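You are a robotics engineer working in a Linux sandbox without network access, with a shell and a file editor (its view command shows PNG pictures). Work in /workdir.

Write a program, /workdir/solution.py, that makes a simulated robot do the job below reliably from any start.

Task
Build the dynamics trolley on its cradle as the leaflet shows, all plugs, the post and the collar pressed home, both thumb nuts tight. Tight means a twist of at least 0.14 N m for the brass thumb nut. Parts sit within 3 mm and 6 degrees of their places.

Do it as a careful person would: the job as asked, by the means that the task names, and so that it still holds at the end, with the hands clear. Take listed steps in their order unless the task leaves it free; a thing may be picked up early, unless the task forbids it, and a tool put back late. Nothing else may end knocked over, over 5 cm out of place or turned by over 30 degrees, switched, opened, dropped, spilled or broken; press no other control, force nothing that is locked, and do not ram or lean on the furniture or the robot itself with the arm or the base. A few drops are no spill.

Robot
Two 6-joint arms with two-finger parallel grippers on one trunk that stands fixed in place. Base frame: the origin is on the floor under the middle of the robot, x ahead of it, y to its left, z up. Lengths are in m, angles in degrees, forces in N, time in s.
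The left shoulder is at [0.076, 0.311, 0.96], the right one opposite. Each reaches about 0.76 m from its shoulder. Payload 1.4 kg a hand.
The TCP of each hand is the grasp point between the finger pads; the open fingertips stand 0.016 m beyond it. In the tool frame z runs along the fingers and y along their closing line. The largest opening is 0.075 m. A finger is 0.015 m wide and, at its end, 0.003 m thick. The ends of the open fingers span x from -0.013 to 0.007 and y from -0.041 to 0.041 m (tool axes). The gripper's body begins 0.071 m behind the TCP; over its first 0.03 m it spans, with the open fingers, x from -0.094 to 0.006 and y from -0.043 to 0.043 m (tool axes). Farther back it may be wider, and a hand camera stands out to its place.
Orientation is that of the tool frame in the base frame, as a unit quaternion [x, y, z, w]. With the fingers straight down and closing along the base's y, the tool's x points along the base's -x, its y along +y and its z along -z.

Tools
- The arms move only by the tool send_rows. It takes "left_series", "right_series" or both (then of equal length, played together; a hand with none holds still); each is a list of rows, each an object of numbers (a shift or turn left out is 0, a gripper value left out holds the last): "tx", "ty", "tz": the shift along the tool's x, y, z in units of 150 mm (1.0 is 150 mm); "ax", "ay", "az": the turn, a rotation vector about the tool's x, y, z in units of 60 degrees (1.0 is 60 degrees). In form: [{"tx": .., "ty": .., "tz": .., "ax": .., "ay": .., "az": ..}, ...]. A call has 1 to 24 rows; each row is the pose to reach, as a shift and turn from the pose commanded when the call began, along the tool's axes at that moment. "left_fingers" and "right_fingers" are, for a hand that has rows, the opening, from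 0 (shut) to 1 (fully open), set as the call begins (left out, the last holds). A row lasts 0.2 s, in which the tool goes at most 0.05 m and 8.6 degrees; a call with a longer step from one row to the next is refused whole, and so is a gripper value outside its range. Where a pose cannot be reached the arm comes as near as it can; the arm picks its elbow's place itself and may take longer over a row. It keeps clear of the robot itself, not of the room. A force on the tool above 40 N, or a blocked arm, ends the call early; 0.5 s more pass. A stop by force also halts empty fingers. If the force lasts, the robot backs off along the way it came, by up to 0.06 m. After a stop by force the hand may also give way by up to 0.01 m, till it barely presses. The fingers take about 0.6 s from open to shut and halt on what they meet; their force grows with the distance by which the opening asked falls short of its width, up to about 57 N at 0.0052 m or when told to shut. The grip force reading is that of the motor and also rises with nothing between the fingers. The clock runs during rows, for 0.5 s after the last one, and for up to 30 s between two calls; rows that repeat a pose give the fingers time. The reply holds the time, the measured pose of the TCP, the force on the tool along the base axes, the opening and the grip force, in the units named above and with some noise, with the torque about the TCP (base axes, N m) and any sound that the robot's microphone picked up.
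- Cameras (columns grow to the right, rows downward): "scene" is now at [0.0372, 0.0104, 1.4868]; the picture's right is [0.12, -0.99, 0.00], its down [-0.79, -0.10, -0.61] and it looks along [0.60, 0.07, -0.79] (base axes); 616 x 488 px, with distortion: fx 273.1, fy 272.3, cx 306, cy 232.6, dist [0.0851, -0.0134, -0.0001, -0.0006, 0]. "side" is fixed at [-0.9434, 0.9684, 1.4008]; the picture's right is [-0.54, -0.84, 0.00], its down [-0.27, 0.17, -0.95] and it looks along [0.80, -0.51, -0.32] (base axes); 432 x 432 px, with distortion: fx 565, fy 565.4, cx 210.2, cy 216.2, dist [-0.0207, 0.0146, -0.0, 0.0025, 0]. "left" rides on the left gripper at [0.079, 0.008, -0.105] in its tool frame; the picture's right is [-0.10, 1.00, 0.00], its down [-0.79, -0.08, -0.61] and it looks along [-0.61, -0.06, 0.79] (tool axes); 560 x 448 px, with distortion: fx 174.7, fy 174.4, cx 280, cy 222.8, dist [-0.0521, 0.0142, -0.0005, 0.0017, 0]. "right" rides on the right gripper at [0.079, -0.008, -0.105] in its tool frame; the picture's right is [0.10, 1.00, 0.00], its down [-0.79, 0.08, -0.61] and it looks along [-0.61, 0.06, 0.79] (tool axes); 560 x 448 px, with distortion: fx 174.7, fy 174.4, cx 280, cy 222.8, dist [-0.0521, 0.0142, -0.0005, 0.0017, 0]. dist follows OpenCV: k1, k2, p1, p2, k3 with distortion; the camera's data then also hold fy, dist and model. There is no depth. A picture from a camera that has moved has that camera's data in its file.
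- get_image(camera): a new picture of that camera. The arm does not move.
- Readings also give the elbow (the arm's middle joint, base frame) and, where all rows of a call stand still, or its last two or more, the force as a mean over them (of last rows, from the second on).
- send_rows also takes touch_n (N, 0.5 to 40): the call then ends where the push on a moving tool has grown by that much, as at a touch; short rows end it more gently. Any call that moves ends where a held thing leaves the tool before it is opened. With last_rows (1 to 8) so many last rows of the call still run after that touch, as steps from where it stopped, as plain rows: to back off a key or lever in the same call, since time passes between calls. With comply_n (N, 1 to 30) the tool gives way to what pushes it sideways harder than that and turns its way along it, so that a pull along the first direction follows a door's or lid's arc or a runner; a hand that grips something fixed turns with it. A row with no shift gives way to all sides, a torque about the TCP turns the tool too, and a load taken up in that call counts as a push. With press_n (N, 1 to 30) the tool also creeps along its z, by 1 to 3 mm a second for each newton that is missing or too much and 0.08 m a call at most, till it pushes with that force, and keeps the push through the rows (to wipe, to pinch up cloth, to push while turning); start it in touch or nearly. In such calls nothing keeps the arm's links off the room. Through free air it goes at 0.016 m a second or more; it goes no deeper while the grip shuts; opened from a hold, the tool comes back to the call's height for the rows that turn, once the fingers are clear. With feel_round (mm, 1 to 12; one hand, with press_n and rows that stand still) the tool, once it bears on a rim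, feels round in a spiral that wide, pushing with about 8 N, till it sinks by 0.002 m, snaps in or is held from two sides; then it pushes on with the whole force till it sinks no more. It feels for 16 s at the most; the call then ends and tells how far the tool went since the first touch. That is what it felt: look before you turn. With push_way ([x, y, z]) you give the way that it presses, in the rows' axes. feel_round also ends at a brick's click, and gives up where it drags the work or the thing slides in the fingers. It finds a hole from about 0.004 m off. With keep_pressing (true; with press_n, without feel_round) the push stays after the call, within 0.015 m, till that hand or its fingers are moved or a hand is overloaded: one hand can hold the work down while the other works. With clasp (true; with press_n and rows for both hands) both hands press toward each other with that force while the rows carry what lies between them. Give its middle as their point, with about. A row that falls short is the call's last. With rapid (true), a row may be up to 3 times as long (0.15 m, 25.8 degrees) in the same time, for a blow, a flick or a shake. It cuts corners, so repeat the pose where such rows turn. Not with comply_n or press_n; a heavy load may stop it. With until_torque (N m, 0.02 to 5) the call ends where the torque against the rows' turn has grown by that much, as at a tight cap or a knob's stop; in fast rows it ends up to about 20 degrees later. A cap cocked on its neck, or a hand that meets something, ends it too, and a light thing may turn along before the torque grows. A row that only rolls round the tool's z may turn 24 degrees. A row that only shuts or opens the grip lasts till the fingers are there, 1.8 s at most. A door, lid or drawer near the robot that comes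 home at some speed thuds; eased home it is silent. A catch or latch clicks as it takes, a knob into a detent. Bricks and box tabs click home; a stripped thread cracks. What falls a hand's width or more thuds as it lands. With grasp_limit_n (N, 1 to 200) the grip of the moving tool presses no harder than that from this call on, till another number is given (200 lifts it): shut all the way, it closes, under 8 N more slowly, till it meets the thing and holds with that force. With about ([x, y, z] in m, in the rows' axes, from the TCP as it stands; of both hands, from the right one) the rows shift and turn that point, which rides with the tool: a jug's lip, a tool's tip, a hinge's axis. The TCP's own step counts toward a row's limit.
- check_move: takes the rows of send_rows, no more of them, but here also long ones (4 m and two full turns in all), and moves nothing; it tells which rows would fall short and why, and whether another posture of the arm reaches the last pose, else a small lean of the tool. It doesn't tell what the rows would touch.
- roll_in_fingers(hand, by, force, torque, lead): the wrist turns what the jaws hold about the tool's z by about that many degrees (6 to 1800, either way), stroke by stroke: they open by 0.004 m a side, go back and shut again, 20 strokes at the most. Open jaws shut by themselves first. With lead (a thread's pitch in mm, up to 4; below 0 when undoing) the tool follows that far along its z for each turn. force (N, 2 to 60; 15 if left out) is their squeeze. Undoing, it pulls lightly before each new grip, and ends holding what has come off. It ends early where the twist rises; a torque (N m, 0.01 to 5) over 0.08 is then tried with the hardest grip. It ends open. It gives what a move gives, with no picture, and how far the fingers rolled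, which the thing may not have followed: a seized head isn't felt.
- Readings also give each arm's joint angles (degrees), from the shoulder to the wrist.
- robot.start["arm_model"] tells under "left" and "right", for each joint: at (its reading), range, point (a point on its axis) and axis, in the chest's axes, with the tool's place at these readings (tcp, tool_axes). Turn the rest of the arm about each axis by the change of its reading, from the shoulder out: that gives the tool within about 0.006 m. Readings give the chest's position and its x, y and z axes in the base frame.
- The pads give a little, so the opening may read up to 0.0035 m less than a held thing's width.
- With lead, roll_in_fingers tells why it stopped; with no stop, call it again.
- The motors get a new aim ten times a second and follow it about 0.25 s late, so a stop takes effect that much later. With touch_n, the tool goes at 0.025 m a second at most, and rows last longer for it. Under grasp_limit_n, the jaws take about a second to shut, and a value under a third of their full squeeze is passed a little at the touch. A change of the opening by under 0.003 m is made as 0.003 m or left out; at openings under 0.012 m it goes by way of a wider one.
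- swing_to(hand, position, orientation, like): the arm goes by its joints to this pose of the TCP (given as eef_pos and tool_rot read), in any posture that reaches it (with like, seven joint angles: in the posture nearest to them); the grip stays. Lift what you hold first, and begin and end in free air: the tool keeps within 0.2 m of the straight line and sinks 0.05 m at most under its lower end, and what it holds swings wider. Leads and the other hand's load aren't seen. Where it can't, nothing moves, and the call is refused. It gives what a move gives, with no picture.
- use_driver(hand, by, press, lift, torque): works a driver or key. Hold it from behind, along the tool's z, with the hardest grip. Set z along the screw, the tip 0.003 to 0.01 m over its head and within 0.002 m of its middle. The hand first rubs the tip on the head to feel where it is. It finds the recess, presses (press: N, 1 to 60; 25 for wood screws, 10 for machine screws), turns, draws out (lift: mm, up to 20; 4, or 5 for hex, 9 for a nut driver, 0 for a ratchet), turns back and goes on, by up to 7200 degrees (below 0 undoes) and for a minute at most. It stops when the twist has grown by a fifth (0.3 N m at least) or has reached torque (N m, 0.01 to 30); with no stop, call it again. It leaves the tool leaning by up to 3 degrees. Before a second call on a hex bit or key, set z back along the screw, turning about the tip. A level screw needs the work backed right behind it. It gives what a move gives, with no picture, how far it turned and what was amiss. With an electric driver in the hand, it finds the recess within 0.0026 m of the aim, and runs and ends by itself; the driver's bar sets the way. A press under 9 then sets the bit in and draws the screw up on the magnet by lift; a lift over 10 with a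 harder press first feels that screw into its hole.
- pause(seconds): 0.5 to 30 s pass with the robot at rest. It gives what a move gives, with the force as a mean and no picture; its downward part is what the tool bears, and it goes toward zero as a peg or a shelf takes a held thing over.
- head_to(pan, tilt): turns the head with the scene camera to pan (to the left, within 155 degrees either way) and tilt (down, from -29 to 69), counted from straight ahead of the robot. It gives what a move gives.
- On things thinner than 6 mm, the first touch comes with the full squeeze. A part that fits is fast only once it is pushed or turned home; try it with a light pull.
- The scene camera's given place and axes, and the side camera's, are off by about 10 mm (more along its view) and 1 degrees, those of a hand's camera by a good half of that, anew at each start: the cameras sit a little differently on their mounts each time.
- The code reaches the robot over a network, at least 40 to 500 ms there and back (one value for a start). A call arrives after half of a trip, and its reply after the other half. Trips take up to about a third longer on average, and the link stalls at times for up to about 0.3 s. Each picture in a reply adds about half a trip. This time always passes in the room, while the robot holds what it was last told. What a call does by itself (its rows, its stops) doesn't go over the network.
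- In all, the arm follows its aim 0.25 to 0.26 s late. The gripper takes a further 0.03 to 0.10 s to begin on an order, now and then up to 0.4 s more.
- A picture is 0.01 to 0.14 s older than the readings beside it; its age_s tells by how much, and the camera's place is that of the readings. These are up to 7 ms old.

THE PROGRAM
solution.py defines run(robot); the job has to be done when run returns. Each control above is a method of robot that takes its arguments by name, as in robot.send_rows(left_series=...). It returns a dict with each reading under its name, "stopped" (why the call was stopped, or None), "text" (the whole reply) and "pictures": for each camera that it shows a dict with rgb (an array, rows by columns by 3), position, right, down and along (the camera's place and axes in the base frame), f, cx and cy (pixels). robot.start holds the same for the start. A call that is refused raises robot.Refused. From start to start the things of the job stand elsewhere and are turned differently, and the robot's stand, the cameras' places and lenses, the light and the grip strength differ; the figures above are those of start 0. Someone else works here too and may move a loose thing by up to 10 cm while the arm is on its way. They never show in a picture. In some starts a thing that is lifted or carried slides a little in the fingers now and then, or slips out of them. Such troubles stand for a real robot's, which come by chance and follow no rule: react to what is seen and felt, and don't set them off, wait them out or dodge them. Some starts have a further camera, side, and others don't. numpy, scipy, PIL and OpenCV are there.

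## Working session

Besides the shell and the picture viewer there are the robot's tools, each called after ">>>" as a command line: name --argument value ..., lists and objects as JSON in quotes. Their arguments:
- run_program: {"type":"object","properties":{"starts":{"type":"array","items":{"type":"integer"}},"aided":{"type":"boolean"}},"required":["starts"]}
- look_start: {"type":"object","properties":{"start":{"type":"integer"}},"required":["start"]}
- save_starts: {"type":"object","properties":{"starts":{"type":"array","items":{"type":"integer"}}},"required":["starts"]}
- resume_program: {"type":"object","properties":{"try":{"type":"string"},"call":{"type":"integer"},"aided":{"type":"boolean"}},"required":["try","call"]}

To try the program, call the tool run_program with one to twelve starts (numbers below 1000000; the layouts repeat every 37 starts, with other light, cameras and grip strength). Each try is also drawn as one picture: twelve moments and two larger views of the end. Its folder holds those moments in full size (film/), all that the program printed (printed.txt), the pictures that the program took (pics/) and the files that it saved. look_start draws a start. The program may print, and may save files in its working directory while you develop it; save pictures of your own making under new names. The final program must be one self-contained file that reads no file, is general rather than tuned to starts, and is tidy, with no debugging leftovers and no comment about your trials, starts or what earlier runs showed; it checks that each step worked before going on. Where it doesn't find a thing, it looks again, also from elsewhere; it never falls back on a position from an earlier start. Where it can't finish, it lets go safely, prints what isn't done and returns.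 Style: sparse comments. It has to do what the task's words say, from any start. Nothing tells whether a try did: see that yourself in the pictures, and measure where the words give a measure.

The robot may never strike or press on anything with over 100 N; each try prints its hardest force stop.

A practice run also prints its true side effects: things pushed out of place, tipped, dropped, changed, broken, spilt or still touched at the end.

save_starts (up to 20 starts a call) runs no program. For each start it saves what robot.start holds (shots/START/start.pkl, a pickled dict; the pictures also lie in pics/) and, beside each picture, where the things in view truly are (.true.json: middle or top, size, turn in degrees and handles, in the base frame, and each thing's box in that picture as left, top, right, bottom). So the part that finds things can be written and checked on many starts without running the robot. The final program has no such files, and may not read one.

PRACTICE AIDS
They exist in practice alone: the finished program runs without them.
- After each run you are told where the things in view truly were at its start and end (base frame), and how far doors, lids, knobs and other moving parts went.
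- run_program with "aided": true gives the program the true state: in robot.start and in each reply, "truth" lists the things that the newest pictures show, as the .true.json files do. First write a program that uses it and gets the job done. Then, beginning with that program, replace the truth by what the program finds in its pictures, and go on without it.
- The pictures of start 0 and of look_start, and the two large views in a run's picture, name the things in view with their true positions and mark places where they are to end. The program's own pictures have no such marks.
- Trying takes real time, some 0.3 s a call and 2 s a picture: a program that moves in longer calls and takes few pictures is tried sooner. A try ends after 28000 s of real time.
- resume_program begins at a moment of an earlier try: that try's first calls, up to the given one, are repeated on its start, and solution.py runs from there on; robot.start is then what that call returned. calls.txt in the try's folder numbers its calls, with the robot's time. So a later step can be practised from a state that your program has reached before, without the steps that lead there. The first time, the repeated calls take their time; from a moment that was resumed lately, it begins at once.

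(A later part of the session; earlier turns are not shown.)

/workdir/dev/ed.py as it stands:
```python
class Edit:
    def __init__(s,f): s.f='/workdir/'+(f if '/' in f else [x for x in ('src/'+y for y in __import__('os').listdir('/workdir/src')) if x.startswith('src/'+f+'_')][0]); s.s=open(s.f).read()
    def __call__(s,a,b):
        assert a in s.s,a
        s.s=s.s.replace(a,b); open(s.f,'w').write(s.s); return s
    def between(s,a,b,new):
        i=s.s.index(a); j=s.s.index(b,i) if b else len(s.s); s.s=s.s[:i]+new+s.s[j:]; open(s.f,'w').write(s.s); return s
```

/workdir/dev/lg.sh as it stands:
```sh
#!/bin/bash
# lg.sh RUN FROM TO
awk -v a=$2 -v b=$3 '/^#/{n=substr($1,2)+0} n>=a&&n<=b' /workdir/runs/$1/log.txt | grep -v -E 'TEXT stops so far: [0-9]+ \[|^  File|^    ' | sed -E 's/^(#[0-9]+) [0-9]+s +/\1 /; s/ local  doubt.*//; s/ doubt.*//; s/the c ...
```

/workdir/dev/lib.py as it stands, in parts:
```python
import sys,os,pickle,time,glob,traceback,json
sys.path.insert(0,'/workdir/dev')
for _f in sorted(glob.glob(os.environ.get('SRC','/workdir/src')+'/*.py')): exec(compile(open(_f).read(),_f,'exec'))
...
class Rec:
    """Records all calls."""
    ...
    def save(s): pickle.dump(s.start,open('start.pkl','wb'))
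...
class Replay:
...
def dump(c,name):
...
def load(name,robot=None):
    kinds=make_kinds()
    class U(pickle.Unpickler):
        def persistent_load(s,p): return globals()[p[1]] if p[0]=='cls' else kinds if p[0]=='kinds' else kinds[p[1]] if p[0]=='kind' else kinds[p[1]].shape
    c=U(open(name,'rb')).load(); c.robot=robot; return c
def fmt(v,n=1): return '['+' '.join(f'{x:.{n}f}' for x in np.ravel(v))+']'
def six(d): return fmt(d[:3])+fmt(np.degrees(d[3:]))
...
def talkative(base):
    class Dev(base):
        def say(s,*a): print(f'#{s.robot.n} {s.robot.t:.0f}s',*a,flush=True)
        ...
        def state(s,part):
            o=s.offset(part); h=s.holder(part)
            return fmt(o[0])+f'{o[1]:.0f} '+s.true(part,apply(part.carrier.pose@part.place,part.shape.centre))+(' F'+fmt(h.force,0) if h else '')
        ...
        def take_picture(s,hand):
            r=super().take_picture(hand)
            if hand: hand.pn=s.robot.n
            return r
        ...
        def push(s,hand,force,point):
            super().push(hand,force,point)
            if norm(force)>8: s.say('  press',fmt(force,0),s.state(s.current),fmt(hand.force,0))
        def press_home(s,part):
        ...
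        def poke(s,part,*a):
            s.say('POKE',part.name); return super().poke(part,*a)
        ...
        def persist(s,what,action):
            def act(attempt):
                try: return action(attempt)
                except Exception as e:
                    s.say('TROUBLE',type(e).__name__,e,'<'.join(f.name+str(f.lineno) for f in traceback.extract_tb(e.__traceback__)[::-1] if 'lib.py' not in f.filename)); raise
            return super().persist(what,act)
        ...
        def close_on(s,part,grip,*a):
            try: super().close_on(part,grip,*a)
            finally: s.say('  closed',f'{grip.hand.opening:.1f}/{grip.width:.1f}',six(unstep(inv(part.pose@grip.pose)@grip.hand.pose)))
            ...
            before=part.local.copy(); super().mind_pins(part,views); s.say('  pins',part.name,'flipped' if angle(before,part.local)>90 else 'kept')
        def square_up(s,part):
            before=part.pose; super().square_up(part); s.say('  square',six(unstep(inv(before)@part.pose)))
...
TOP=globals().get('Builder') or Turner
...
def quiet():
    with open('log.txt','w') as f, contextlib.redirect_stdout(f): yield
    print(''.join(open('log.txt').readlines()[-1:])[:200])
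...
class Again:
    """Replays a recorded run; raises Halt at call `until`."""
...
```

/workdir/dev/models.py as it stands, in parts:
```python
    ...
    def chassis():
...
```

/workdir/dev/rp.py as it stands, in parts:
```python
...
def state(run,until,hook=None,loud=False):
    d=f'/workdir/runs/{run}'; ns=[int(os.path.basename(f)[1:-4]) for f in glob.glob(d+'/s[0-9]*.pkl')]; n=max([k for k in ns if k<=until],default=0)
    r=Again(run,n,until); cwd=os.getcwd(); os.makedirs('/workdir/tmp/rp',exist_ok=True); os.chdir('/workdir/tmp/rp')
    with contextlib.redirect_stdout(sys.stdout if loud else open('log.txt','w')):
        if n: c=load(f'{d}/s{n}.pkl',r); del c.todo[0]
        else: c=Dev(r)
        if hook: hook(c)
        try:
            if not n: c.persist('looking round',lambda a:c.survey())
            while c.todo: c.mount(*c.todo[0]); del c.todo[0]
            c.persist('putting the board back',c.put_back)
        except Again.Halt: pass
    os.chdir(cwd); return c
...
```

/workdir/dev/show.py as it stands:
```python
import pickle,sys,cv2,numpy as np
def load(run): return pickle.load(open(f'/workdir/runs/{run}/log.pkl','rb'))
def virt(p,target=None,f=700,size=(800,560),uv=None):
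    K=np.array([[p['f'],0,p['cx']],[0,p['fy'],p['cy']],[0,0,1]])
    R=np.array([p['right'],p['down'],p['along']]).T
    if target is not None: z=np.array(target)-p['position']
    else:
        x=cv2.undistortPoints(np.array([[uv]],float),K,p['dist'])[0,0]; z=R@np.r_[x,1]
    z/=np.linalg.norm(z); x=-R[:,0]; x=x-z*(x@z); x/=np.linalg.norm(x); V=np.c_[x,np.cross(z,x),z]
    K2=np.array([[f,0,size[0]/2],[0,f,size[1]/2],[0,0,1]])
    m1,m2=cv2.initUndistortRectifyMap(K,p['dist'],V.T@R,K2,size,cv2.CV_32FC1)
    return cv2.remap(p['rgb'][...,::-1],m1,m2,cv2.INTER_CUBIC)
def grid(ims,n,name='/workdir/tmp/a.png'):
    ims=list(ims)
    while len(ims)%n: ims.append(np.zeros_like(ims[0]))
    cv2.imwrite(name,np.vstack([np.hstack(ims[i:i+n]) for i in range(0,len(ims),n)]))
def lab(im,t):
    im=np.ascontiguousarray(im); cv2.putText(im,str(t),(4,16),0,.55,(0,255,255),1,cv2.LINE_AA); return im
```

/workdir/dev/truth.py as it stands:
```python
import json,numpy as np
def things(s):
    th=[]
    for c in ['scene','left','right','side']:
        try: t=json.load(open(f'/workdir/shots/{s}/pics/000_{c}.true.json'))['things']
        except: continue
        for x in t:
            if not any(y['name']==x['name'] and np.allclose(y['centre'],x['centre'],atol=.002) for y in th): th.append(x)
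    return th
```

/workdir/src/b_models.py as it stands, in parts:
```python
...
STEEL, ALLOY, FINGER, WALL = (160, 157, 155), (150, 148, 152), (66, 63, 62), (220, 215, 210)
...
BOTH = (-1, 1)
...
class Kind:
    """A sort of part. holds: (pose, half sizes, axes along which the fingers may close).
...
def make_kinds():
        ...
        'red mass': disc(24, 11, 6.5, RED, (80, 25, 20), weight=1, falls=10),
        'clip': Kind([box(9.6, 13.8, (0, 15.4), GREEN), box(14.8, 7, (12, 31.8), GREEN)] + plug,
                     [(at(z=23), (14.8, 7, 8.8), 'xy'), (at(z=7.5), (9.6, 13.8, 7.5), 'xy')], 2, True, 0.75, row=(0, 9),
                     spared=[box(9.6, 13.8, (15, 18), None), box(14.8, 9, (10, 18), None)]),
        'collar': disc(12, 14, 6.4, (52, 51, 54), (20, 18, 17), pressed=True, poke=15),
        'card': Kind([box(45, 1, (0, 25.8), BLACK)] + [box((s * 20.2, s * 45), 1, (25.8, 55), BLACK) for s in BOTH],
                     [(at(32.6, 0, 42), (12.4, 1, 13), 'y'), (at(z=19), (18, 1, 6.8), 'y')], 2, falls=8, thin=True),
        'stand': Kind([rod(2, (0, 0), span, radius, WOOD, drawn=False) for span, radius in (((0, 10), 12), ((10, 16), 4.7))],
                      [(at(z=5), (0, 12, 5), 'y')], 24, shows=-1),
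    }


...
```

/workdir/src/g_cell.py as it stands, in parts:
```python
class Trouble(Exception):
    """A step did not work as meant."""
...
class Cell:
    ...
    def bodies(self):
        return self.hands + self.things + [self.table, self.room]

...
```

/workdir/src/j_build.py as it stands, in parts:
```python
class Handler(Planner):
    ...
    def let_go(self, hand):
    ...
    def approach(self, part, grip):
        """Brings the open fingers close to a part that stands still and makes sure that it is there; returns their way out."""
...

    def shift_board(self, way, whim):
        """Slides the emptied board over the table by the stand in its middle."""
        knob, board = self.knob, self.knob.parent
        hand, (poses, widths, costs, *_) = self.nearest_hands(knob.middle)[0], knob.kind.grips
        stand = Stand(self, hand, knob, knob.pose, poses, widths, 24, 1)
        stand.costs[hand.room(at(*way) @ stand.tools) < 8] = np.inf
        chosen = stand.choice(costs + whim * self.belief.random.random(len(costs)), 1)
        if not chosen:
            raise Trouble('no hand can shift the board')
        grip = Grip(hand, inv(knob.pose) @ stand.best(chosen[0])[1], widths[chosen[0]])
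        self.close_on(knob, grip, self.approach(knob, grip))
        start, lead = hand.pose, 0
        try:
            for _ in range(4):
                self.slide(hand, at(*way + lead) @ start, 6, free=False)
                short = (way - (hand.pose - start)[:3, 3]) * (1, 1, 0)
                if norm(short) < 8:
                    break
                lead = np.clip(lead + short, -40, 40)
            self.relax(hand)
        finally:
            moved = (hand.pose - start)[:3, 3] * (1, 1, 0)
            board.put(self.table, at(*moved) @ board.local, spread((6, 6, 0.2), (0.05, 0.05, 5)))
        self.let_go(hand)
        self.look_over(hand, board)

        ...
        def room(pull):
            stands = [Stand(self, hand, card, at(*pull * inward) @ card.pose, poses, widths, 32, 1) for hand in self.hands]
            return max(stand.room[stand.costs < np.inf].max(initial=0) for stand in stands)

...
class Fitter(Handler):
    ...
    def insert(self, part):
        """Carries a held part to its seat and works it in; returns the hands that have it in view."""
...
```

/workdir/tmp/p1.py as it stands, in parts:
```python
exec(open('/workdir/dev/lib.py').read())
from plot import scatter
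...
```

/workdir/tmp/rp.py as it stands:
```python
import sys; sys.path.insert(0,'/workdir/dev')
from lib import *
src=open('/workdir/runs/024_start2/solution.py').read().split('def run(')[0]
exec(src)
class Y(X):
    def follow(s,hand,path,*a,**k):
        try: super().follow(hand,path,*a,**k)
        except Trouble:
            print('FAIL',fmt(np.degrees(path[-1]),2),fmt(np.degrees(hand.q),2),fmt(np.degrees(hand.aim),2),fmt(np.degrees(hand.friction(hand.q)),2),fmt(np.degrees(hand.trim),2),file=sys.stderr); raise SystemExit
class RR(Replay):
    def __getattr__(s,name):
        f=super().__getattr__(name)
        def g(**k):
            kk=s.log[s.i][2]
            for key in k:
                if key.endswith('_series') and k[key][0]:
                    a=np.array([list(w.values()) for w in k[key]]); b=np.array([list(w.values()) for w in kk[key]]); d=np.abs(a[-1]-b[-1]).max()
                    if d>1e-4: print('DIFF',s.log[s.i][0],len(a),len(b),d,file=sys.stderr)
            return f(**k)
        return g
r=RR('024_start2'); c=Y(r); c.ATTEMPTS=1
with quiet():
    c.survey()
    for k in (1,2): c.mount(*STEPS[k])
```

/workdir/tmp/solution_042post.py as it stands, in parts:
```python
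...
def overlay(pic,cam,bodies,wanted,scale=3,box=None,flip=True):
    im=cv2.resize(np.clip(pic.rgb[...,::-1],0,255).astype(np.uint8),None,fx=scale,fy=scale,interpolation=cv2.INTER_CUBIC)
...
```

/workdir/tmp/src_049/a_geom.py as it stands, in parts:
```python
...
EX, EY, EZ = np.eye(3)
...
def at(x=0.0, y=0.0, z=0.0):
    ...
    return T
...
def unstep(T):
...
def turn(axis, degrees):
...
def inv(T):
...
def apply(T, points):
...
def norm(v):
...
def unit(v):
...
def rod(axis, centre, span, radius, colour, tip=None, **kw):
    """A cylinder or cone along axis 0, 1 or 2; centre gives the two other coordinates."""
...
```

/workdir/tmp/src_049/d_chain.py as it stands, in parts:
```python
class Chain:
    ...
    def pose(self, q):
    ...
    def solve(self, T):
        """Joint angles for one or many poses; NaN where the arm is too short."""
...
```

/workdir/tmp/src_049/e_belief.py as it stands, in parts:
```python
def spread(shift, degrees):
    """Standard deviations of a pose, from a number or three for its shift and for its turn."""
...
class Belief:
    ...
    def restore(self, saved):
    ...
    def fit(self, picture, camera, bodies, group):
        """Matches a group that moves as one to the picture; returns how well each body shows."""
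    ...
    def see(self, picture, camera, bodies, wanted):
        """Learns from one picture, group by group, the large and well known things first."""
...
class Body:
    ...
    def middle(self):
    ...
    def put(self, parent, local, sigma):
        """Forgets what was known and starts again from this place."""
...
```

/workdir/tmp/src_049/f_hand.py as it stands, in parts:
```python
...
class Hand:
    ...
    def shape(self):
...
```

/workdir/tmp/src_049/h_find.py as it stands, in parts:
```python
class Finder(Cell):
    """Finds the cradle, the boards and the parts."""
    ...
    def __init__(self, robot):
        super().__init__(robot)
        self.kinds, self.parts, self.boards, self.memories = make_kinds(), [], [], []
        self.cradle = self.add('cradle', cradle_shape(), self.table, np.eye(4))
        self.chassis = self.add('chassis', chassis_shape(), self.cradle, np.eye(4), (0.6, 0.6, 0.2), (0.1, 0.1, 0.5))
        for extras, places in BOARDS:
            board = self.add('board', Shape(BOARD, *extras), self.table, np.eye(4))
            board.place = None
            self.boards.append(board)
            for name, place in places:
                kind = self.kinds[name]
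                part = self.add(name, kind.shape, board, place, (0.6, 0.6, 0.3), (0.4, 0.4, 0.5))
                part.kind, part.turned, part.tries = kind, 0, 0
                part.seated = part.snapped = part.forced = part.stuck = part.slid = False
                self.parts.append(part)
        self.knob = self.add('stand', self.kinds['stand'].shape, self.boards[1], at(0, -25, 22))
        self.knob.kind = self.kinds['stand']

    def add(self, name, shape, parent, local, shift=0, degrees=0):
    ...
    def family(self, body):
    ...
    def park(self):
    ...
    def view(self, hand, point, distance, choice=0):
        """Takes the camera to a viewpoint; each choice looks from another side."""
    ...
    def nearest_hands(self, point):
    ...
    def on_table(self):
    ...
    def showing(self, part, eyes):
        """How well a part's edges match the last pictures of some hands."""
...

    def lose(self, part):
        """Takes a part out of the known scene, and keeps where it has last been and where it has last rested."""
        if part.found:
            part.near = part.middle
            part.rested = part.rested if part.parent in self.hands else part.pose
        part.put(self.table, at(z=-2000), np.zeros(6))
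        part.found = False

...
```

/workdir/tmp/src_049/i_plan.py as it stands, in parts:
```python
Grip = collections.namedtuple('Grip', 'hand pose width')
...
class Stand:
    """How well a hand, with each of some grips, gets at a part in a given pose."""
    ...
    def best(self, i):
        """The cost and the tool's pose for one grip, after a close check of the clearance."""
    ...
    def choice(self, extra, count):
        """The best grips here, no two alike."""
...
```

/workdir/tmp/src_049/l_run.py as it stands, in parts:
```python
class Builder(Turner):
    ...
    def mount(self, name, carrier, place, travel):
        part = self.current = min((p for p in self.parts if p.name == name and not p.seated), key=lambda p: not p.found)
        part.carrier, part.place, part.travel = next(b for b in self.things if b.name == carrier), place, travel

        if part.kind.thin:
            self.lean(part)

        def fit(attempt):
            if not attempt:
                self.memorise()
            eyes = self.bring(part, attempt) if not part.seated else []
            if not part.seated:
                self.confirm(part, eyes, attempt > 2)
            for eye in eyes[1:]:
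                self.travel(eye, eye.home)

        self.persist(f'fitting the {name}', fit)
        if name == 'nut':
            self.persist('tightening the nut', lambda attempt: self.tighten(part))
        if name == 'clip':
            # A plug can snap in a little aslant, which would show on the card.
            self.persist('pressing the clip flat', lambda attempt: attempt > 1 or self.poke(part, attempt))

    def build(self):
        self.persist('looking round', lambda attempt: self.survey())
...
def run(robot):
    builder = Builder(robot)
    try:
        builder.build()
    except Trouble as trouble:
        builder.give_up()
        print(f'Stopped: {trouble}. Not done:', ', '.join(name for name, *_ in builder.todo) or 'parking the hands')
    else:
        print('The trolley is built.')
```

```bash
cd /workdir && cat > tmp/e2.py <<'EOF'
import sys; sys.path.insert(0,'/workdir/dev')
from ed import Edit
Edit('b')("""                      [(at(z=5), (0, 12, 5), 'y')], 24, shows=-1),
""","""                      [(at(z=5), (0, 12, 5), 'y')], 24, shows=-1),
        'stud': Kind([rod(2, (0, 0), (0, 17), 2.5, STEEL, drawn=False)], [(at(z=9), (0, 3, 8), 'y')], 24, shows=-1),
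""")
e=Edit('h')
e("""        self.knob.kind = self.kinds['stand']
""","""        self.studs = [self.add('stud', self.kinds['stud'].shape, self.chassis, at(52 * s, 0, 65)) for s in BOTH]
        for knob in [self.knob] + self.studs:
            knob.kind = self.kinds[knob.name]
""")
e("""    def lose(self, part):""",'''    def is_bedded(self):
        corners = self.chassis.shape.corners
        return (apply(self.chassis.local, corners) - corners)[:, 2].max() < 2.3

    def looks_bedded(self, hand):
        """Whether the chassis lies in its cradle, or fits a new picture clearly better on top of the cradle's stops."""
        picture = self.take_picture(hand)
        before, was_bedded, fits = self.belief.save(), self.is_bedded(), []
        guesses = [(np.eye(4), spread((0.4, 0.4, 0.2), (0.1, 0.1, 0.3)), 0)] + [(self.chassis.local, spread((3, 4, 2), (3, 1, 2)), 0.12)] * 2
        for local, doubt, handicap in guesses:
            self.belief.restore(before)
            self.chassis.put(self.cradle, local, doubt)
            self.belief.see(picture, hand.camera, self.bodies(), self.on_table())
            fits.append((self.showing(self.chassis, [hand]) + self.showing(self.cradle, [hand]) - handicap, self.belief.save()))
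        self.belief.restore(max(fits, key=lambda fit: fit[0])[1])
        if was_bedded and self.is_bedded():
            self.belief.restore(before)
        return self.is_bedded()

    def lose(self, part):''')
e=Edit('j')
e.between("    def shift_board(self, way, whim):","        start, lead = hand.pose, 0",'''    def take_knob(self, knob, way, whim):
        """Takes hold of a round thing so that it can be drawn over that way; returns the hand."""
        hand, (poses, widths, costs, *_) = self.nearest_hands(knob.middle)[0], knob.kind.grips
        stand = Stand(self, hand, knob, knob.pose, poses, widths, 24, 1)
        stand.costs[hand.room(at(*way) @ stand.tools) < 8] = np.inf
        chosen = stand.choice(costs + whim * self.belief.random.random(len(costs)), 1)
        if not chosen:
            raise Trouble(f'no hand gets at the {knob.name}')
        grip = Grip(hand, inv(knob.pose) @ stand.best(chosen[0])[1], widths[chosen[0]])
        self.close_on(knob, grip, self.approach(knob, grip))
        return hand

    def shift_chassis(self, whim):
        """Draws the chassis toward its place by a stud or a nut, till the cradle's stops catch it."""
        back = self.cradle.pose @ inv(self.chassis.pose)
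        knobs = [part for part in self.parts if part.name == 'nut' and part.seated] or self.studs
        way, knob = max((((apply(back, k.middle) - k.middle) * (1, 1, 0), k) for k in knobs), key=lambda option: norm(option[0]))
        hand = self.take_knob(knob, way, whim)
        start = hand.pose
        for size in np.arange(2, 9, 0.5):
            self.push(hand, size * unit(way) - 2 * EZ, hand.pose[:3, 3])
            if (hand.pose - start)[:3, 3] @ unit(way) > norm(way) + 0.8 * size:
                break
        for size in (1.5, 0):
            self.push(hand, -size * EZ, hand.pose[:3, 3])
        self.let_go(hand)
        return hand

    def bed_chassis(self):
        """Sees that no hand has drawn the chassis out of its cradle, and puts it back otherwise."""
        hand = min(self.hands, key=lambda hand: norm(hand.pose[:3, 3] - self.chassis.middle))
        if self.looks_bedded(hand):
            return
        for k in range(6):
            self.view(hand, self.chassis.middle, 200, k % 2)
            if self.looks_bedded(hand):
                return
            hand = self.shift_chassis(0.3 * k)
        raise Trouble('the chassis does not lie in its cradle')

    def shift_board(self, way, whim):
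        """Slides the emptied board over the table by the stand in its middle."""
        hand, board = self.take_knob(self.knob, way, whim), self.knob.parent
''')
Edit('l')("""            self.persist('pressing the clip flat', lambda attempt: attempt > 1 or self.poke(part, attempt))
""","""            self.persist('pressing the clip flat', lambda attempt: attempt > 1 or self.poke(part, attempt))
        self.persist('bedding the chassis', lambda attempt: attempt > 2 or self.bed_chassis())
""")("""        print('The trolley is built.')""","""        print('The trolley is built.' if builder.is_bedded() else 'Not done: the trolley is built, but lies askew on its cradle.')""")
Edit('dev/lib.py')("        def square_up(s,part):","""        def looks_bedded(s,hand):
            r=super().looks_bedded(hand); s.say('BEDDED',r,six(unstep(s.chassis.local)),f'{s.showing(s.chassis,[hand]):.2f}'); s.picture(hand,s.chassis,s.family(s.cradle)); return r
        def shift_chassis(s,*a):
            s.say('SHIFT CHASSIS'); s.dragging=True
            try: return super().shift_chassis(*a)
            finally: s.dragging=False
        def square_up(s,part):""")("""            if norm(force)>8: s.say""","""            if getattr(s,'dragging',0): s.say('  drag',fmt(force),fmt(hand.pose[:3,3]),fmt(hand.force,0))
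            elif norm(force)>8: s.say""")
EOF
python3 tmp/e2.py; cat > tmp/bt.py <<'EOF'
import sys; sys.path.insert(0,'/workdir/dev')
from rp import *
fs=['/workdir/tmp/c342.pkl']+sorted(glob.glob('/workdir/runs/049_*/s[0-9]*.pkl'))[int(sys.argv[1])::7]
for f in fs:
    c=load(f); c.take_picture=lambda h:h.picture
    for h in c.hands:
        h.q=h.chain.solve(h.picture.stated@inv(h.mount))
        if norm(h.pose[:3,3]-c.chassis.middle)>170: continue
        t=time.time(); sv=c.belief.save(); sc=[]; sh=c.showing
        c.showing=lambda *a:sc.append(Finder.showing(c,*a)) or sc[-1]
        r=Finder.looks_bedded(c,h)
        print(f[-18:],h.name[0],r,fmt(sc,2),six(unstep(c.chassis.local)) if not r else '',f'{time.time()-t:.0f}s',flush=True); c.belief.restore(sv)
EOF
export OMP_NUM_THREADS=1; (timeout 150 python3 tmp/bt.py 0 > tmp/o1.txt 2>&1 & timeout 150 python3 tmp/all.py 0 2 11 > tmp/o2.txt 2>&1; wait); cat tmp/o1.txt tmp/o2.txt; ls dev
```

```text
rkdir/tmp/c342.pkl r False [0.23 0.42 0.55 0.43 0.54 0.43] [-4.3 -5.7 4.0][-1.2 2.6 4.3] 1s
start333/s1003.pkl l True [0.70 0.51 0.70 0.50 0.70 0.51]  1s
start333/s1003.pkl r True [0.56 0.46 0.55 0.46 0.55 0.45]  1s
start333/s1349.pkl l True [0.39 0.61 0.45 0.62 0.42 0.58]  2s
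start333/s1349.pkl r True [0.44 0.48 0.44 0.49 0.44 0.49]  2s
_start333/s501.pkl l True [0.67 0.54 0.65 0.55 0.65 0.55]  1s
_start333/s501.pkl r True [0.57 0.47 0.59 0.46 0.59 0.45]  1s
start334/s1251.pkl l True [0.55 0.55 0.55 0.55 0.57 0.55]  1s
start334/s1251.pkl r True [0.52 0.29 0.49 0.28 0.51 0.28]  1s
_start334/s313.pkl r True [0.55 0.60 0.55 0.61 0.56 0.61]  1s
start335/s1190.pkl l True [0.53 0.46 0.52 0.47 0.53 0.46]  1s
start335/s1190.pkl r True [0.56 0.42 0.58 0.46 0.55 0.46]  2s
start335/s1688.pkl l True [0.08 0.73 0.06 0.72 0.06 0.72]  1s
start335/s1688.pkl r True [0.62 0.45 0.62 0.44 0.62 0.45]  1s
_start335/s631.pkl l True [0.61 0.42 0.62 0.42 0.61 0.42]  1s
_start335/s631.pkl r True [0.60 0.52 0.60 0.51 0.61 0.51]  1s
start336/s1587.pkl l True [0.38 0.46 0.46 0.65 0.46 0.65]  2s
start336/s1587.pkl r True [0.40 0.40 0.40 0.41 0.39 0.41]  1s
_start336/s484.pkl l True [0.66 0.49 0.65 0.48 0.65 0.48]  1s
_start336/s484.pkl r True [0.47 0.17 0.47 0.11 0.47 0.11]  1s
start337/s1120.pkl l True [0.54 0.55 0.55 0.56 0.54 0.56]  1s
start337/s1120.pkl r True [0.57 0.38 0.52 0.39 0.51 0.39]  1s
_start337/s197.pkl l True [0.63 0.46 0.63 0.46 0.63 0.46]  1s
_start337/s197.pkl r True [0.51 0.50 0.50 0.50 0.51 0.50]  1s
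_start337/s871.pkl l True [0.67 0.53 0.67 0.53 0.67 0.53]  1s
_start337/s871.pkl r True [0.46 0.42 0.46 0.42 0.45 0.41]  1s
start339/s1628.pkl l True [0.52 0.36 0.57 0.47 0.57 0.45]  2s
start339/s1628.pkl r True [0.60 0.55 0.59 0.54 0.59 0.54]  1s
_start339/s275.pkl l True [0.57 0.36 0.58 0.38 0.58 0.37]  1s
_start339/s275.pkl r True [0.40 0.52 0.41 0.50 0.39 0.50]  1s
_start340/s113.pkl l True [0.66 0.58 0.67 0.58 0.68 0.58]  1s
_start340/s113.pkl r True [0.62 0.51 0.62 0.51 0.62 0.51]  1s
start340/s1466.pkl l True [0.52 0.28 0.52 0.53 0.52 0.53]  2s
start340/s1466.pkl r True [0.45 0.33 0.46 0.33 0.45 0.34]  2s
_start340/s713.pkl l True [0.42 0.55 0.40 0.55 0.42 0.55]  1s
_start340/s713.pkl r True [0.67 0.61 0.65 0.60 0.65 0.61]  1s
start341/s1318.pkl l True [0.64 0.36 0.66 0.69 0.66 0.69]  2s
start341/s1318.pkl r True [0.43 0.45 0.43 0.46 0.42 0.46]  1s
_start341/s370.pkl l True [0.63 0.51 0.66 0.52 0.65 0.52]  1s
_start341/s370.pkl r True [0.62 0.50 0.62 0.50 0.62 0.50]  1s
start342/s1533.pkl r True [0.68 0.32 0.68 0.32 0.68 0.33]  1s
start342/s2342.pkl l True [0.63 0.48 0.63 0.43 0.62 0.34]  1s
start342/s2342.pkl r True [0.65 0.55 0.64 0.54 0.63 0.54]  1s
_start343/s144.pkl l True [0.59 0.31 0.59 0.31 0.60 0.31]  1s
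_start343/s144.pkl r True [0.40 0.53 0.40 0.54 0.40 0.54]  1s
_start343/s918.pkl l True [0.58 0.61 0.58 0.61 0.59 0.61]  1s
_start343/s918.pkl r True [0.59 0.46 0.58 0.46 0.58 0.46]  1s
start344/s1437.pkl l True [0.60 0.57 0.60 0.55 0.59 0.57]  1s
start344/s1437.pkl r True [0.64 0.57 0.62 0.58 0.62 0.58]  1s
_start344/s369.pkl l True [0.62 0.58 0.61 0.58 0.62 0.58]  1s
_start344/s369.pkl r True [0.59 0.49 0.61 0.49 0.59 0.49]  1s
2 [590  50] whee:10L50 119mm100d | whee:5L10 184mm65d(4s) | ball:40Lx40 153mm57d | keep:50Lx50 151mm70d | keep:30Lx30 184mm61d | tow :10RxLxRxLx30 176mm64d | buff:30Rx30 171mm52d | deck:50Lx50 176mm52d | nut:30L30 131mm50d l8@40 | nut:40R40 127mm63d r7@50 | post:50R50 126mm96d | bras:50L50 136mm68d | bras:50R50 113mm80d | red :50R50 115mm80d | clip:50RxLx70 152mm67d | coll:50R50 126mm97d | card:30RyLy70 157mm94d face1.00 57
11 [590  50] whee:5L50 125mm122d | whee:0L15 126mm68d | ball:40Lx40 153mm56d | keep:50Lx50 151mm70d | keep:30Lx30 184mm61d | tow :20RxLxRxLx30 176mm64d | buff:30Rx30 171mm52d | deck:30Lx30 151mm88d | nut:40L40 131mm45d l8@40 | nut:40R40 127mm64d r7@50 | post:50R50 126mm96d | bras:50R50 136mm80d | bras:50R50 113mm80d | red :50R50 115mm60d | clip:40RxLx70 148mm55d | coll:50R50 126mm97d | card:30RyLy70 157mm95d face1.00 41
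__pycache__
ba.py
ba2.py
build.py
ed.py
ex.py
go.py
lg.sh
lib.py
mock.py
models.py
models_over.py
plot.py
post.py
rp.py
show.py
truth.py
```

```bash
cd /workdir && cat dev/go.py; sed -n '330,337p' runs/049_start342/calls.txt | cut -c1-150
```

```text
"""python3 dev/go.py FIRST LAST [RUN CALL]: writes a dev solution.py"""
import sys,glob
a,b=sys.argv[1:3]
if len(sys.argv)>3:
    d=glob.glob(f'/workdir/runs/{sys.argv[3]}*')[0]
    init=f"r=Rec(robot,{sys.argv[4]}); c=load('{d}/s{sys.argv[4]}.pkl',r); refresh(c)"; first='pass'
else: init='r=Rec(robot); c=Dev(r)'; first="c.persist('survey',lambda a:c.survey()); c.say('surveyed'); dump(c,f's{r.n}.pkl')"
open('/workdir/solution.py','w').write(f'''import sys; sys.path.insert(0,'/workdir/dev')
from lib import *
Dev=talkative(TOP)
def run(robot):
    {init}
    with quiet():
        try:
            {first}
            for k in range({a},{b}):
                c.mount(*STEPS[k]); c.say('DONE',k,STEPS[k][0]); dump(c,f's{{r.n}}.pkl')
            c.persist('board',c.put_back); c.park(); c.say('END')
        except Exception: traceback.print_exc(file=sys.stdout); dump(c,f'x{{r.n}}.pkl')
    r.save()
''')
330 514.0 s send_rows
331 515.6 s send_rows
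332 516.9 s send_rows
333 518.0 s send_rows
334 520.1 s send_rows
335 525.7 s send_rows
336 527.9 s send_rows
337 529.1 s head_to
```

```bash
cd /workdir && cat > solution.py <<'EOF'
import sys; sys.path.insert(0,'/workdir/dev')
from lib import *
Dev=talkative(TOP)
def run(robot):
    r=Rec(robot,334); c=load('/workdir/runs/049_start342/s334.pkl',r)
    c.studs=[c.add('stud',c.kinds['stud'].shape,c.chassis,at(52*s,0,65)) for s in BOTH]
    for k in c.studs: k.kind=c.kinds['stud']
    with quiet():
        try:
            c.persist('bedding the chassis', lambda attempt: attempt > 2 or c.bed_chassis())
            c.say([t for t in r.last_truth if 'trolley' in t['name'] or 'cradle' in t['name'] or 'ballast' in t['name']])
            c.park(); c.say('END')
        except Exception: traceback.print_exc(file=sys.stdout)
EOF
cat > tmp/r5.py <<'EOF'
import sys; sys.path.insert(0,'/workdir/dev')
from rp import *
def hook(c):
    def rel(part):
        del c.release; print(c.robot.n,file=sys.stderr); dump(c,'/workdir/tmp/c332.pkl'); raise Again.Halt
    c.release=rel
c=state('049_start342',333,hook)
EOF
OMP_NUM_THREADS=1 SRC=/workdir/tmp/src_049 python3 tmp/r5.py
```

```text
332
```

>>> resume_program --try "049_start342" --call 334 --aided true

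```text
start 342: the program ran to its end; ended at 537 s after 6 calls; force stops 0; side effects: none; picture: runs/052_start342/film.png
truly, at the start (base frame, m): wheel set middle [0.448, 0.379, 0.785], turned -91.0 degrees; wheel set middle [0.446, 0.301, 0.785], turned -91.0 degrees; ballast block middle [0.557, 0.36, 0.772], turned -91.0 degrees; trolley deck middle [0.621, 0.299, 0.779], turned -91.0 degrees; brass mass middle [0.504, -0.232, 0.776], turned -173.0 degrees; brass mass middle [0.514, -0.312, 0.776], turned -173.0 degrees; red mass middle [0.525, -0.391, 0.777], turned -173.0 degrees; timing card middle [0.648, -0.294, 0.789], turned -83.0 degrees; axle keeper middle [0.414, 0.221, 0.764], turned -91.0 degrees; brass thumb nut middle [0.429, -0.237, 0.769], turned -173.0 degrees; axle keeper middle [0.431, 0.163, 0.749], turned 175.0 degrees; brass thumb nut middle [0.437, -0.301, 0.769], turned -173.0 degrees; mass post middle [0.451, -0.405, 0.778], turned -173.0 degrees; grip collar middle [0.444, -0.356, 0.769], turned -173.0 degrees; card clip middle [0.573, -0.218, 0.773], turned -83.0 degrees; red buffer middle [0.593, -0.376, 0.766], turned -83.0 degrees
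truly, at the end (base frame, m): wheel set middle [0.589, -0.088, 0.787], turned -85.0 degrees; wheel set middle [0.574, 0.087, 0.791], turned -85.0 degrees; ballast block middle [0.581, -0.001, 0.792], turned -85.0 degrees; trolley deck middle [0.621, 0.299, 0.779], turned -91.0 degrees; brass mass middle [0.504, -0.232, 0.776], turned -173.0 degrees; brass mass middle [0.514, -0.312, 0.776], turned -173.0 degrees; red mass middle [0.525, -0.391, 0.777], turned -173.0 degrees; timing card middle [0.648, -0.294, 0.789], turned -83.0 degrees; axle keeper middle [0.589, -0.088, 0.793], turned -85.0 degrees; brass thumb nut middle [0.429, -0.237, 0.769], turned -173.0 degrees; axle keeper middle [0.574, 0.087, 0.797], turned -85.0 degrees; brass thumb nut middle [0.437, -0.301, 0.769], turned -173.0 degrees; mass post middle [0.451, -0.405, 0.778], turned -173.0 degrees; grip collar middle [0.444, -0.356, 0.769], turned -173.0 degrees; card clip middle [0.573, -0.218, 0.773], turned -83.0 degrees; red buffer middle [0.593, -0.376, 0.766], turned -83.0 degrees
#340 537s END
```

```bash
cd /workdir; ls runs | tail -4; cat runs/052_start342/log.txt | cut -c1-400; ls runs/052_start342/ov; cat > tmp/r6.py <<'EOF'
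import sys; sys.path.insert(0,'/workdir/dev')
from rp import *
r=Again('052_start342',334); c=load('/workdir/runs/049_start342/s334.pkl',r)
os.chdir('/workdir/tmp/rp'); ims=[]
def lb(h):
    sc=[]; c.showing=lambda *a:sc.append(Finder.showing(c,*a)) or print(six(unstep(c.chassis.local)),f'{sc[-1]:.2f}') or sc[-1]
    x=Finder.looks_bedded(c,h); print(x); ims.append(overlay(h.picture,h.camera.pose,c.bodies(),c.family(c.cradle),2,(40,0,520,400))); return x
c.looks_bedded=lb
c.studs=[c.add('stud',c.kinds['stud'].shape,c.chassis,at(52*s,0,65)) for s in BOTH]
for k in c.studs: k.kind=c.kinds['stud']
try: c.bed_chassis()
except BaseException as e: print(repr(e))
grid(ims,2)
EOF
OMP_NUM_THREADS=1 python3 tmp/r6.py
```

```text
049_start342
049_start343
049_start344
052_start342
#335 0s BEDDED False [-3.7 -5.6 6.0][-0.8 1.9 4.7] 0.57
#338 529s BEDDED True [-0.2 -2.1 0.5][-0.1 0.6 2.8] 0.53
#338 529s [{'name': 'ballast block', 'centre': [0.581, -0.001, 0.792], 'size': [0.06, 0.03, 0.02], 'yaw': -85.0, 'tilt': 2, 'foot_top_z': [0.781, 0.803]}, {'name': 'trolley deck', 'centre': [0.621, 0.299, 0.779], 'size': [0.21, 0.054, 0.014], 'yaw': -91.0, 'tilt': 0, 'foot_top_z': [0.772, 0.786]}]
#340 537s END
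0335.jpg
0338.jpg
[-1.5 1.3 0.9][0.0 0.2 0.5] 0.40
[-1.5 1.3 0.9][0.0 0.2 0.5] 0.18
[2.8 -4.4 6.1][-0.9 1.4 3.9] 0.58
[2.8 -4.4 6.1][-0.9 1.4 3.9] 0.36
[-3.7 -5.6 6.0][-0.8 1.9 4.7] 0.57
[-3.7 -5.6 6.0][-0.8 1.9 4.7] 0.42
False
[-0.2 -2.1 0.5][-0.1 0.6 2.8] 0.53
[-0.2 -2.1 0.5][-0.1 0.6 2.8] 0.54
[-0.1 -3.7 2.8][-1.1 2.2 3.6] 0.57
[-0.1 -3.7 2.8][-1.1 2.2 3.6] 0.53
[-0.1 -3.7 2.8][-1.1 2.2 3.6] 0.57
[-0.1 -3.7 2.8][-1.1 2.2 3.6] 0.54
True
```

View /workdir/tmp/a.png

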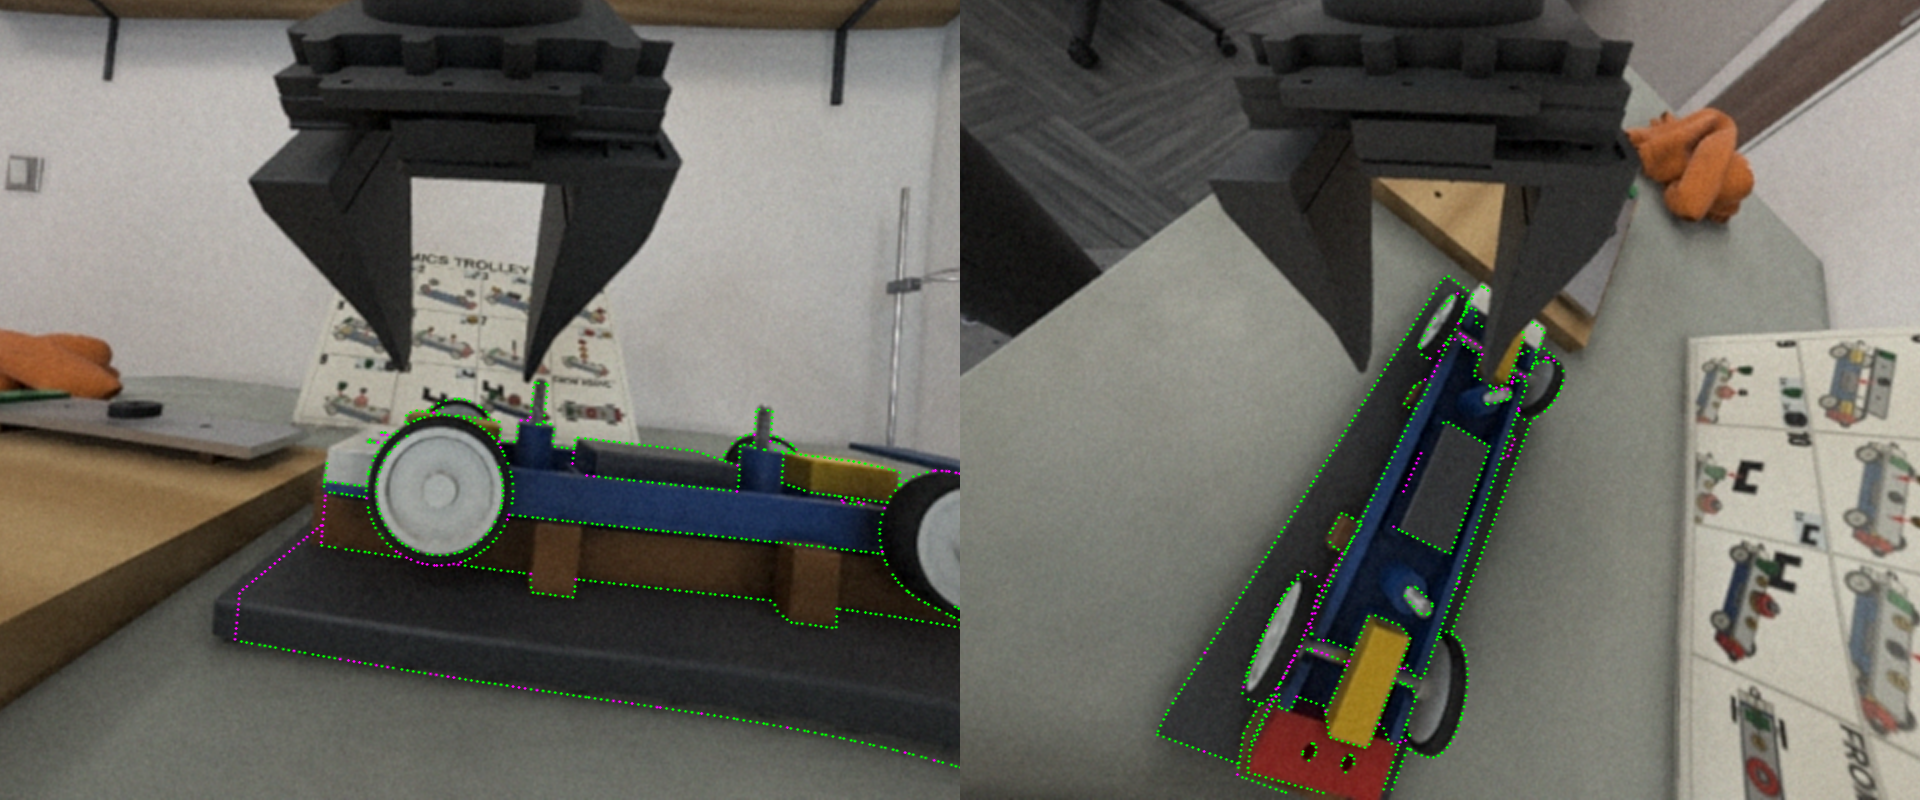

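```bash
cd /workdir && cat > tmp/e2.py <<'EOF'
import sys; sys.path.insert(0,'/workdir/dev')
from ed import Edit
Edit('h')("return (apply(self.chassis.local, corners) - corners)[:, 2].max() < 2.3","return norm(apply(self.chassis.local, corners) - corners).max() < 3.3")
EOF
python3 tmp/e2.py; cat > tmp/bd.py <<'EOF'
import sys; sys.path.insert(0,'/workdir/dev')
from rp import *
for d in sorted(glob.glob('/workdir/runs/049_*')):
    o=[]
    for f in sorted(glob.glob(d+'/s[0-9]*.pkl'),key=lambda f:int(f.split('/s')[-1][:-4]))[::2]:
        c=load(f); k=c.chassis.shape.corners; o.append(norm(apply(c.chassis.local,k)-k).max())
    print(d[-3:],fmt(o))
EOF
OMP_NUM_THREADS=1 python3 tmp/bd.py
```

```text
333 [1.3 1.0 0.8 1.0 0.6 1.4 1.6 2.1 1.3]
334 [1.2 1.5 1.3 1.2 1.1 2.0 2.5 2.5 2.5]
335 [1.6 1.4 1.7 2.0 0.8 1.4 1.6 1.5 1.1]
336 [0.5 1.1 1.1 1.5 1.1 2.7 2.4 2.6 2.1]
337 [2.0 0.4 0.7 1.0 1.0 1.8 2.2 1.5 1.4]
338 [1.4 0.8]
339 [1.1 1.0 1.0 0.9 0.7 1.4 1.1 1.2 0.6]
340 [1.3 0.5 1.5 1.4 1.3 2.0 1.7 2.0 2.5]
341 [1.6 1.9 1.4 1.1 1.3 1.3 1.2 1.2 1.7]
342 [0.7 0.9 0.8 0.7 1.6 0.8 1.8]
343 [0.8 1.2 1.3 1.0 0.8]
344 [1.7 2.4 1.5 1.5 0.6 1.6 1.3 1.6 0.6]
```

>>> resume_program --try "049_start342" --call 334 --aided true

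```text
start 342: the program ran to its end; ended at 530 s after 3 calls; force stops 0; side effects: none; picture: runs/053_start342/film.png
truly, at the start (base frame, m): wheel set middle [0.448, 0.379, 0.785], turned -91.0 degrees; wheel set middle [0.446, 0.301, 0.785], turned -91.0 degrees; ballast block middle [0.557, 0.36, 0.772], turned -91.0 degrees; trolley deck middle [0.621, 0.299, 0.779], turned -91.0 degrees; brass mass middle [0.504, -0.232, 0.776], turned -173.0 degrees; brass mass middle [0.514, -0.312, 0.776], turned -173.0 degrees; red mass middle [0.525, -0.391, 0.777], turned -173.0 degrees; timing card middle [0.648, -0.294, 0.789], turned -83.0 degrees; axle keeper middle [0.414, 0.221, 0.764], turned -91.0 degrees; brass thumb nut middle [0.429, -0.237, 0.769], turned -173.0 degrees; axle keeper middle [0.431, 0.163, 0.749], turned 175.0 degrees; brass thumb nut middle [0.437, -0.301, 0.769], turned -173.0 degrees; mass post middle [0.451, -0.405, 0.778], turned -173.0 degrees; grip collar middle [0.444, -0.356, 0.769], turned -173.0 degrees; card clip middle [0.573, -0.218, 0.773], turned -83.0 degrees; red buffer middle [0.593, -0.376, 0.766], turned -83.0 degrees
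truly, at the end (base frame, m): wheel set middle [0.589, -0.088, 0.787], turned -85.0 degrees; wheel set middle [0.574, 0.087, 0.791], turned -85.0 degrees; ballast block middle [0.581, -0.001, 0.792], turned -85.0 degrees; trolley deck middle [0.621, 0.299, 0.779], turned -91.0 degrees; brass mass middle [0.504, -0.232, 0.776], turned -173.0 degrees; brass mass middle [0.514, -0.312, 0.776], turned -173.0 degrees; red mass middle [0.525, -0.391, 0.777], turned -173.0 degrees; timing card middle [0.648, -0.294, 0.789], turned -83.0 degrees; axle keeper middle [0.589, -0.088, 0.793], turned -85.0 degrees; brass thumb nut middle [0.429, -0.237, 0.769], turned -173.0 degrees; axle keeper middle [0.574, 0.087, 0.797], turned -85.0 degrees; brass thumb nut middle [0.437, -0.301, 0.769], turned -173.0 degrees; mass post middle [0.451, -0.405, 0.778], turned -173.0 degrees; grip collar middle [0.444, -0.356, 0.769], turned -173.0 degrees; card clip middle [0.573, -0.218, 0.773], turned -83.0 degrees; red buffer middle [0.593, -0.376, 0.766], turned -83.0 degrees
#337 530s END
```

```bash
cd /workdir; d=$(ls runs | tail -1); bash dev/lg.sh $d 0 9999 | cut -c1-200
```

```text
#335 BEDDED True [0.3 0.6 -0.1][0.2 0 0.1] 0.43
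#335 [{'name': 'ballast block', 'centre': [0.581, -0.001, 0.792], 'size': [0.06, 0.03, 0.02], 'yaw': -85.0, 'tilt': 2, 'foot_top_z': [0.781, 0.803]}, {'name': 'trolley de
#337 END
```

```bash
cd /workdir && cat > tmp/e2.py <<'EOF'
import sys; sys.path.insert(0,'/workdir/dev')
from ed import Edit
e=Edit('h')
e.between("        guesses = [(np.eye(4), spread((0.4, 0.4, 0.2)","        self.belief.restore(max(fits, key=lambda fit: fit[0])[1])\n        if was_bedded","""        askew = [at(130 * s) @ turn(EZ, 3.5 * t) @ turn(EY, 1.3 * s) @ at(-130 * s) for s in BOTH for t in BOTH]
        for n, local in enumerate([np.eye(4), self.chassis.local] + askew):
            self.belief.restore(before)
            self.chassis.put(self.cradle, local, spread((2, 3, 1.5), (2.5, 0.6, 1.5)) if n else spread(0.2, 0.1))
            self.belief.see(picture, hand.camera, self.bodies(), self.on_table())
            merit = self.showing(self.chassis, [hand]) + self.showing(self.cradle, [hand]) + 0.1 * self.is_bedded()
            fits.append((merit, self.belief.save()))
""")
e("corners).max() < 3.3","corners).max() < 4")
EOF
python3 tmp/e2.py; export OMP_NUM_THREADS=1;  sed -i 's/052_/053_/' tmp/r6.py; (python3 tmp/r6.py > tmp/o2.txt & timeout 200 python3 tmp/bt.py 3 > tmp/o1.txt 2>&1; wait); cat tmp/o2.txt; grep -c True tmp/o1.txt; grep -v True tmp/o1.txt; tail -3 tmp/o1.txt
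```

```text
[-0.1 -0.1 1.8][-0.3 -0.0 0.1] 0.55
[-0.1 -0.1 1.8][-0.3 -0.0 0.1] 0.37
[2.7 -5.5 6.4][-1.0 1.5 3.9] 0.57
[2.7 -5.5 6.4][-1.0 1.5 3.9] 0.40
[-3.2 -5.4 6.1][-0.8 1.8 4.7] 0.57
[-3.2 -5.4 6.1][-0.8 1.8 4.7] 0.42
[1.9 -6.4 6.5][-1.3 1.6 4.1] 0.57
[1.9 -6.4 6.5][-1.3 1.6 4.1] 0.42
[1.9 -7.8 6.0][-1.6 1.7 3.9] 0.57
[1.9 -7.8 6.0][-1.6 1.7 3.9] 0.38
[-3.1 -5.5 6.1][-0.8 1.8 4.6] 0.57
[-3.1 -5.5 6.1][-0.8 1.8 4.6] 0.42
True
46
rkdir/tmp/c342.pkl r False [0.21 0.42 0.54 0.43 0.55 0.42 0.54 0.42 0.54 0.43 0.54 0.42] [-4.2 -5.5 4.0][-1.1 2.6 4.3] 2s
9_start338/s77.pkl r False [0.55 0.45 0.65 0.47 0.66 0.48 0.66 0.47 0.66 0.46 0.66 0.48] [-1.1 0.6 1.8][0.8 1.8 0.5] 2s
_start340/s248.pkl r False [0.45 0.43 0.50 0.50 0.50 0.49 0.48 0.47 0.49 0.50 0.49 0.50] [-2.1 -0.9 0.9][-0.8 1.1 -0.4] 2s
start344/s1718.pkl r True [0.63 0.51 0.63 0.51 0.63 0.48 0.63 0.48 0.63 0.48 0.63 0.49]  2s
_start344/s657.pkl l True [0.65 0.53 0.64 0.53 0.65 0.53 0.64 0.53 0.64 0.53 0.65 0.53]  2s
_start344/s657.pkl r True [0.66 0.64 0.66 0.65 0.65 0.61 0.65 0.63 0.65 0.61 0.65 0.62]  3s
```

>>> resume_program --try "049_start342" --call 334 --aided true

```text
start 342: the program ran to its end; ended at 641 s after 66 calls; force stops 0; side effects: none; picture: runs/054_start342/film.png
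truly, at the start (base frame, m): wheel set middle [0.448, 0.379, 0.785], turned -91.0 degrees; wheel set middle [0.446, 0.301, 0.785], turned -91.0 degrees; ballast block middle [0.557, 0.36, 0.772], turned -91.0 degrees; trolley deck middle [0.621, 0.299, 0.779], turned -91.0 degrees; brass mass middle [0.504, -0.232, 0.776], turned -173.0 degrees; brass mass middle [0.514, -0.312, 0.776], turned -173.0 degrees; red mass middle [0.525, -0.391, 0.777], turned -173.0 degrees; timing card middle [0.648, -0.294, 0.789], turned -83.0 degrees; axle keeper middle [0.414, 0.221, 0.764], turned -91.0 degrees; brass thumb nut middle [0.429, -0.237, 0.769], turned -173.0 degrees; axle keeper middle [0.431, 0.163, 0.749], turned 175.0 degrees; brass thumb nut middle [0.437, -0.301, 0.769], turned -173.0 degrees; mass post middle [0.451, -0.405, 0.778], turned -173.0 degrees; grip collar middle [0.444, -0.356, 0.769], turned -173.0 degrees; card clip middle [0.573, -0.218, 0.773], turned -83.0 degrees; red buffer middle [0.593, -0.376, 0.766], turned -83.0 degrees
truly, at the end (base frame, m): wheel set middle [0.588, -0.087, 0.787], turned -85.0 degrees; wheel set middle [0.575, 0.088, 0.791], turned -85.0 degrees; ballast block middle [0.582, 0.0, 0.792], turned -85.0 degrees; trolley deck middle [0.621, 0.299, 0.779], turned -91.0 degrees; brass mass middle [0.504, -0.232, 0.776], turned -173.0 degrees; brass mass middle [0.514, -0.312, 0.776], turned -173.0 degrees; red mass middle [0.525, -0.391, 0.777], turned -173.0 degrees; timing card middle [0.648, -0.294, 0.789], turned -83.0 degrees; axle keeper middle [0.589, -0.087, 0.793], turned -85.0 degrees; brass thumb nut middle [0.429, -0.237, 0.769], turned -173.0 degrees; axle keeper middle [0.575, 0.088, 0.797], turned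 -85.0 degrees; brass thumb nut middle [0.437, -0.301, 0.769], turned -173.0 degrees; mass post middle [0.451, -0.405, 0.778], turned -173.0 degrees; grip collar middle [0.444, -0.356, 0.769], turned -173.0 degrees; card clip middle [0.573, -0.218, 0.773], turned -83.0 degrees; red buffer middle [0.593, -0.376, 0.766], turned -83.0 degrees
#400 641s END
```

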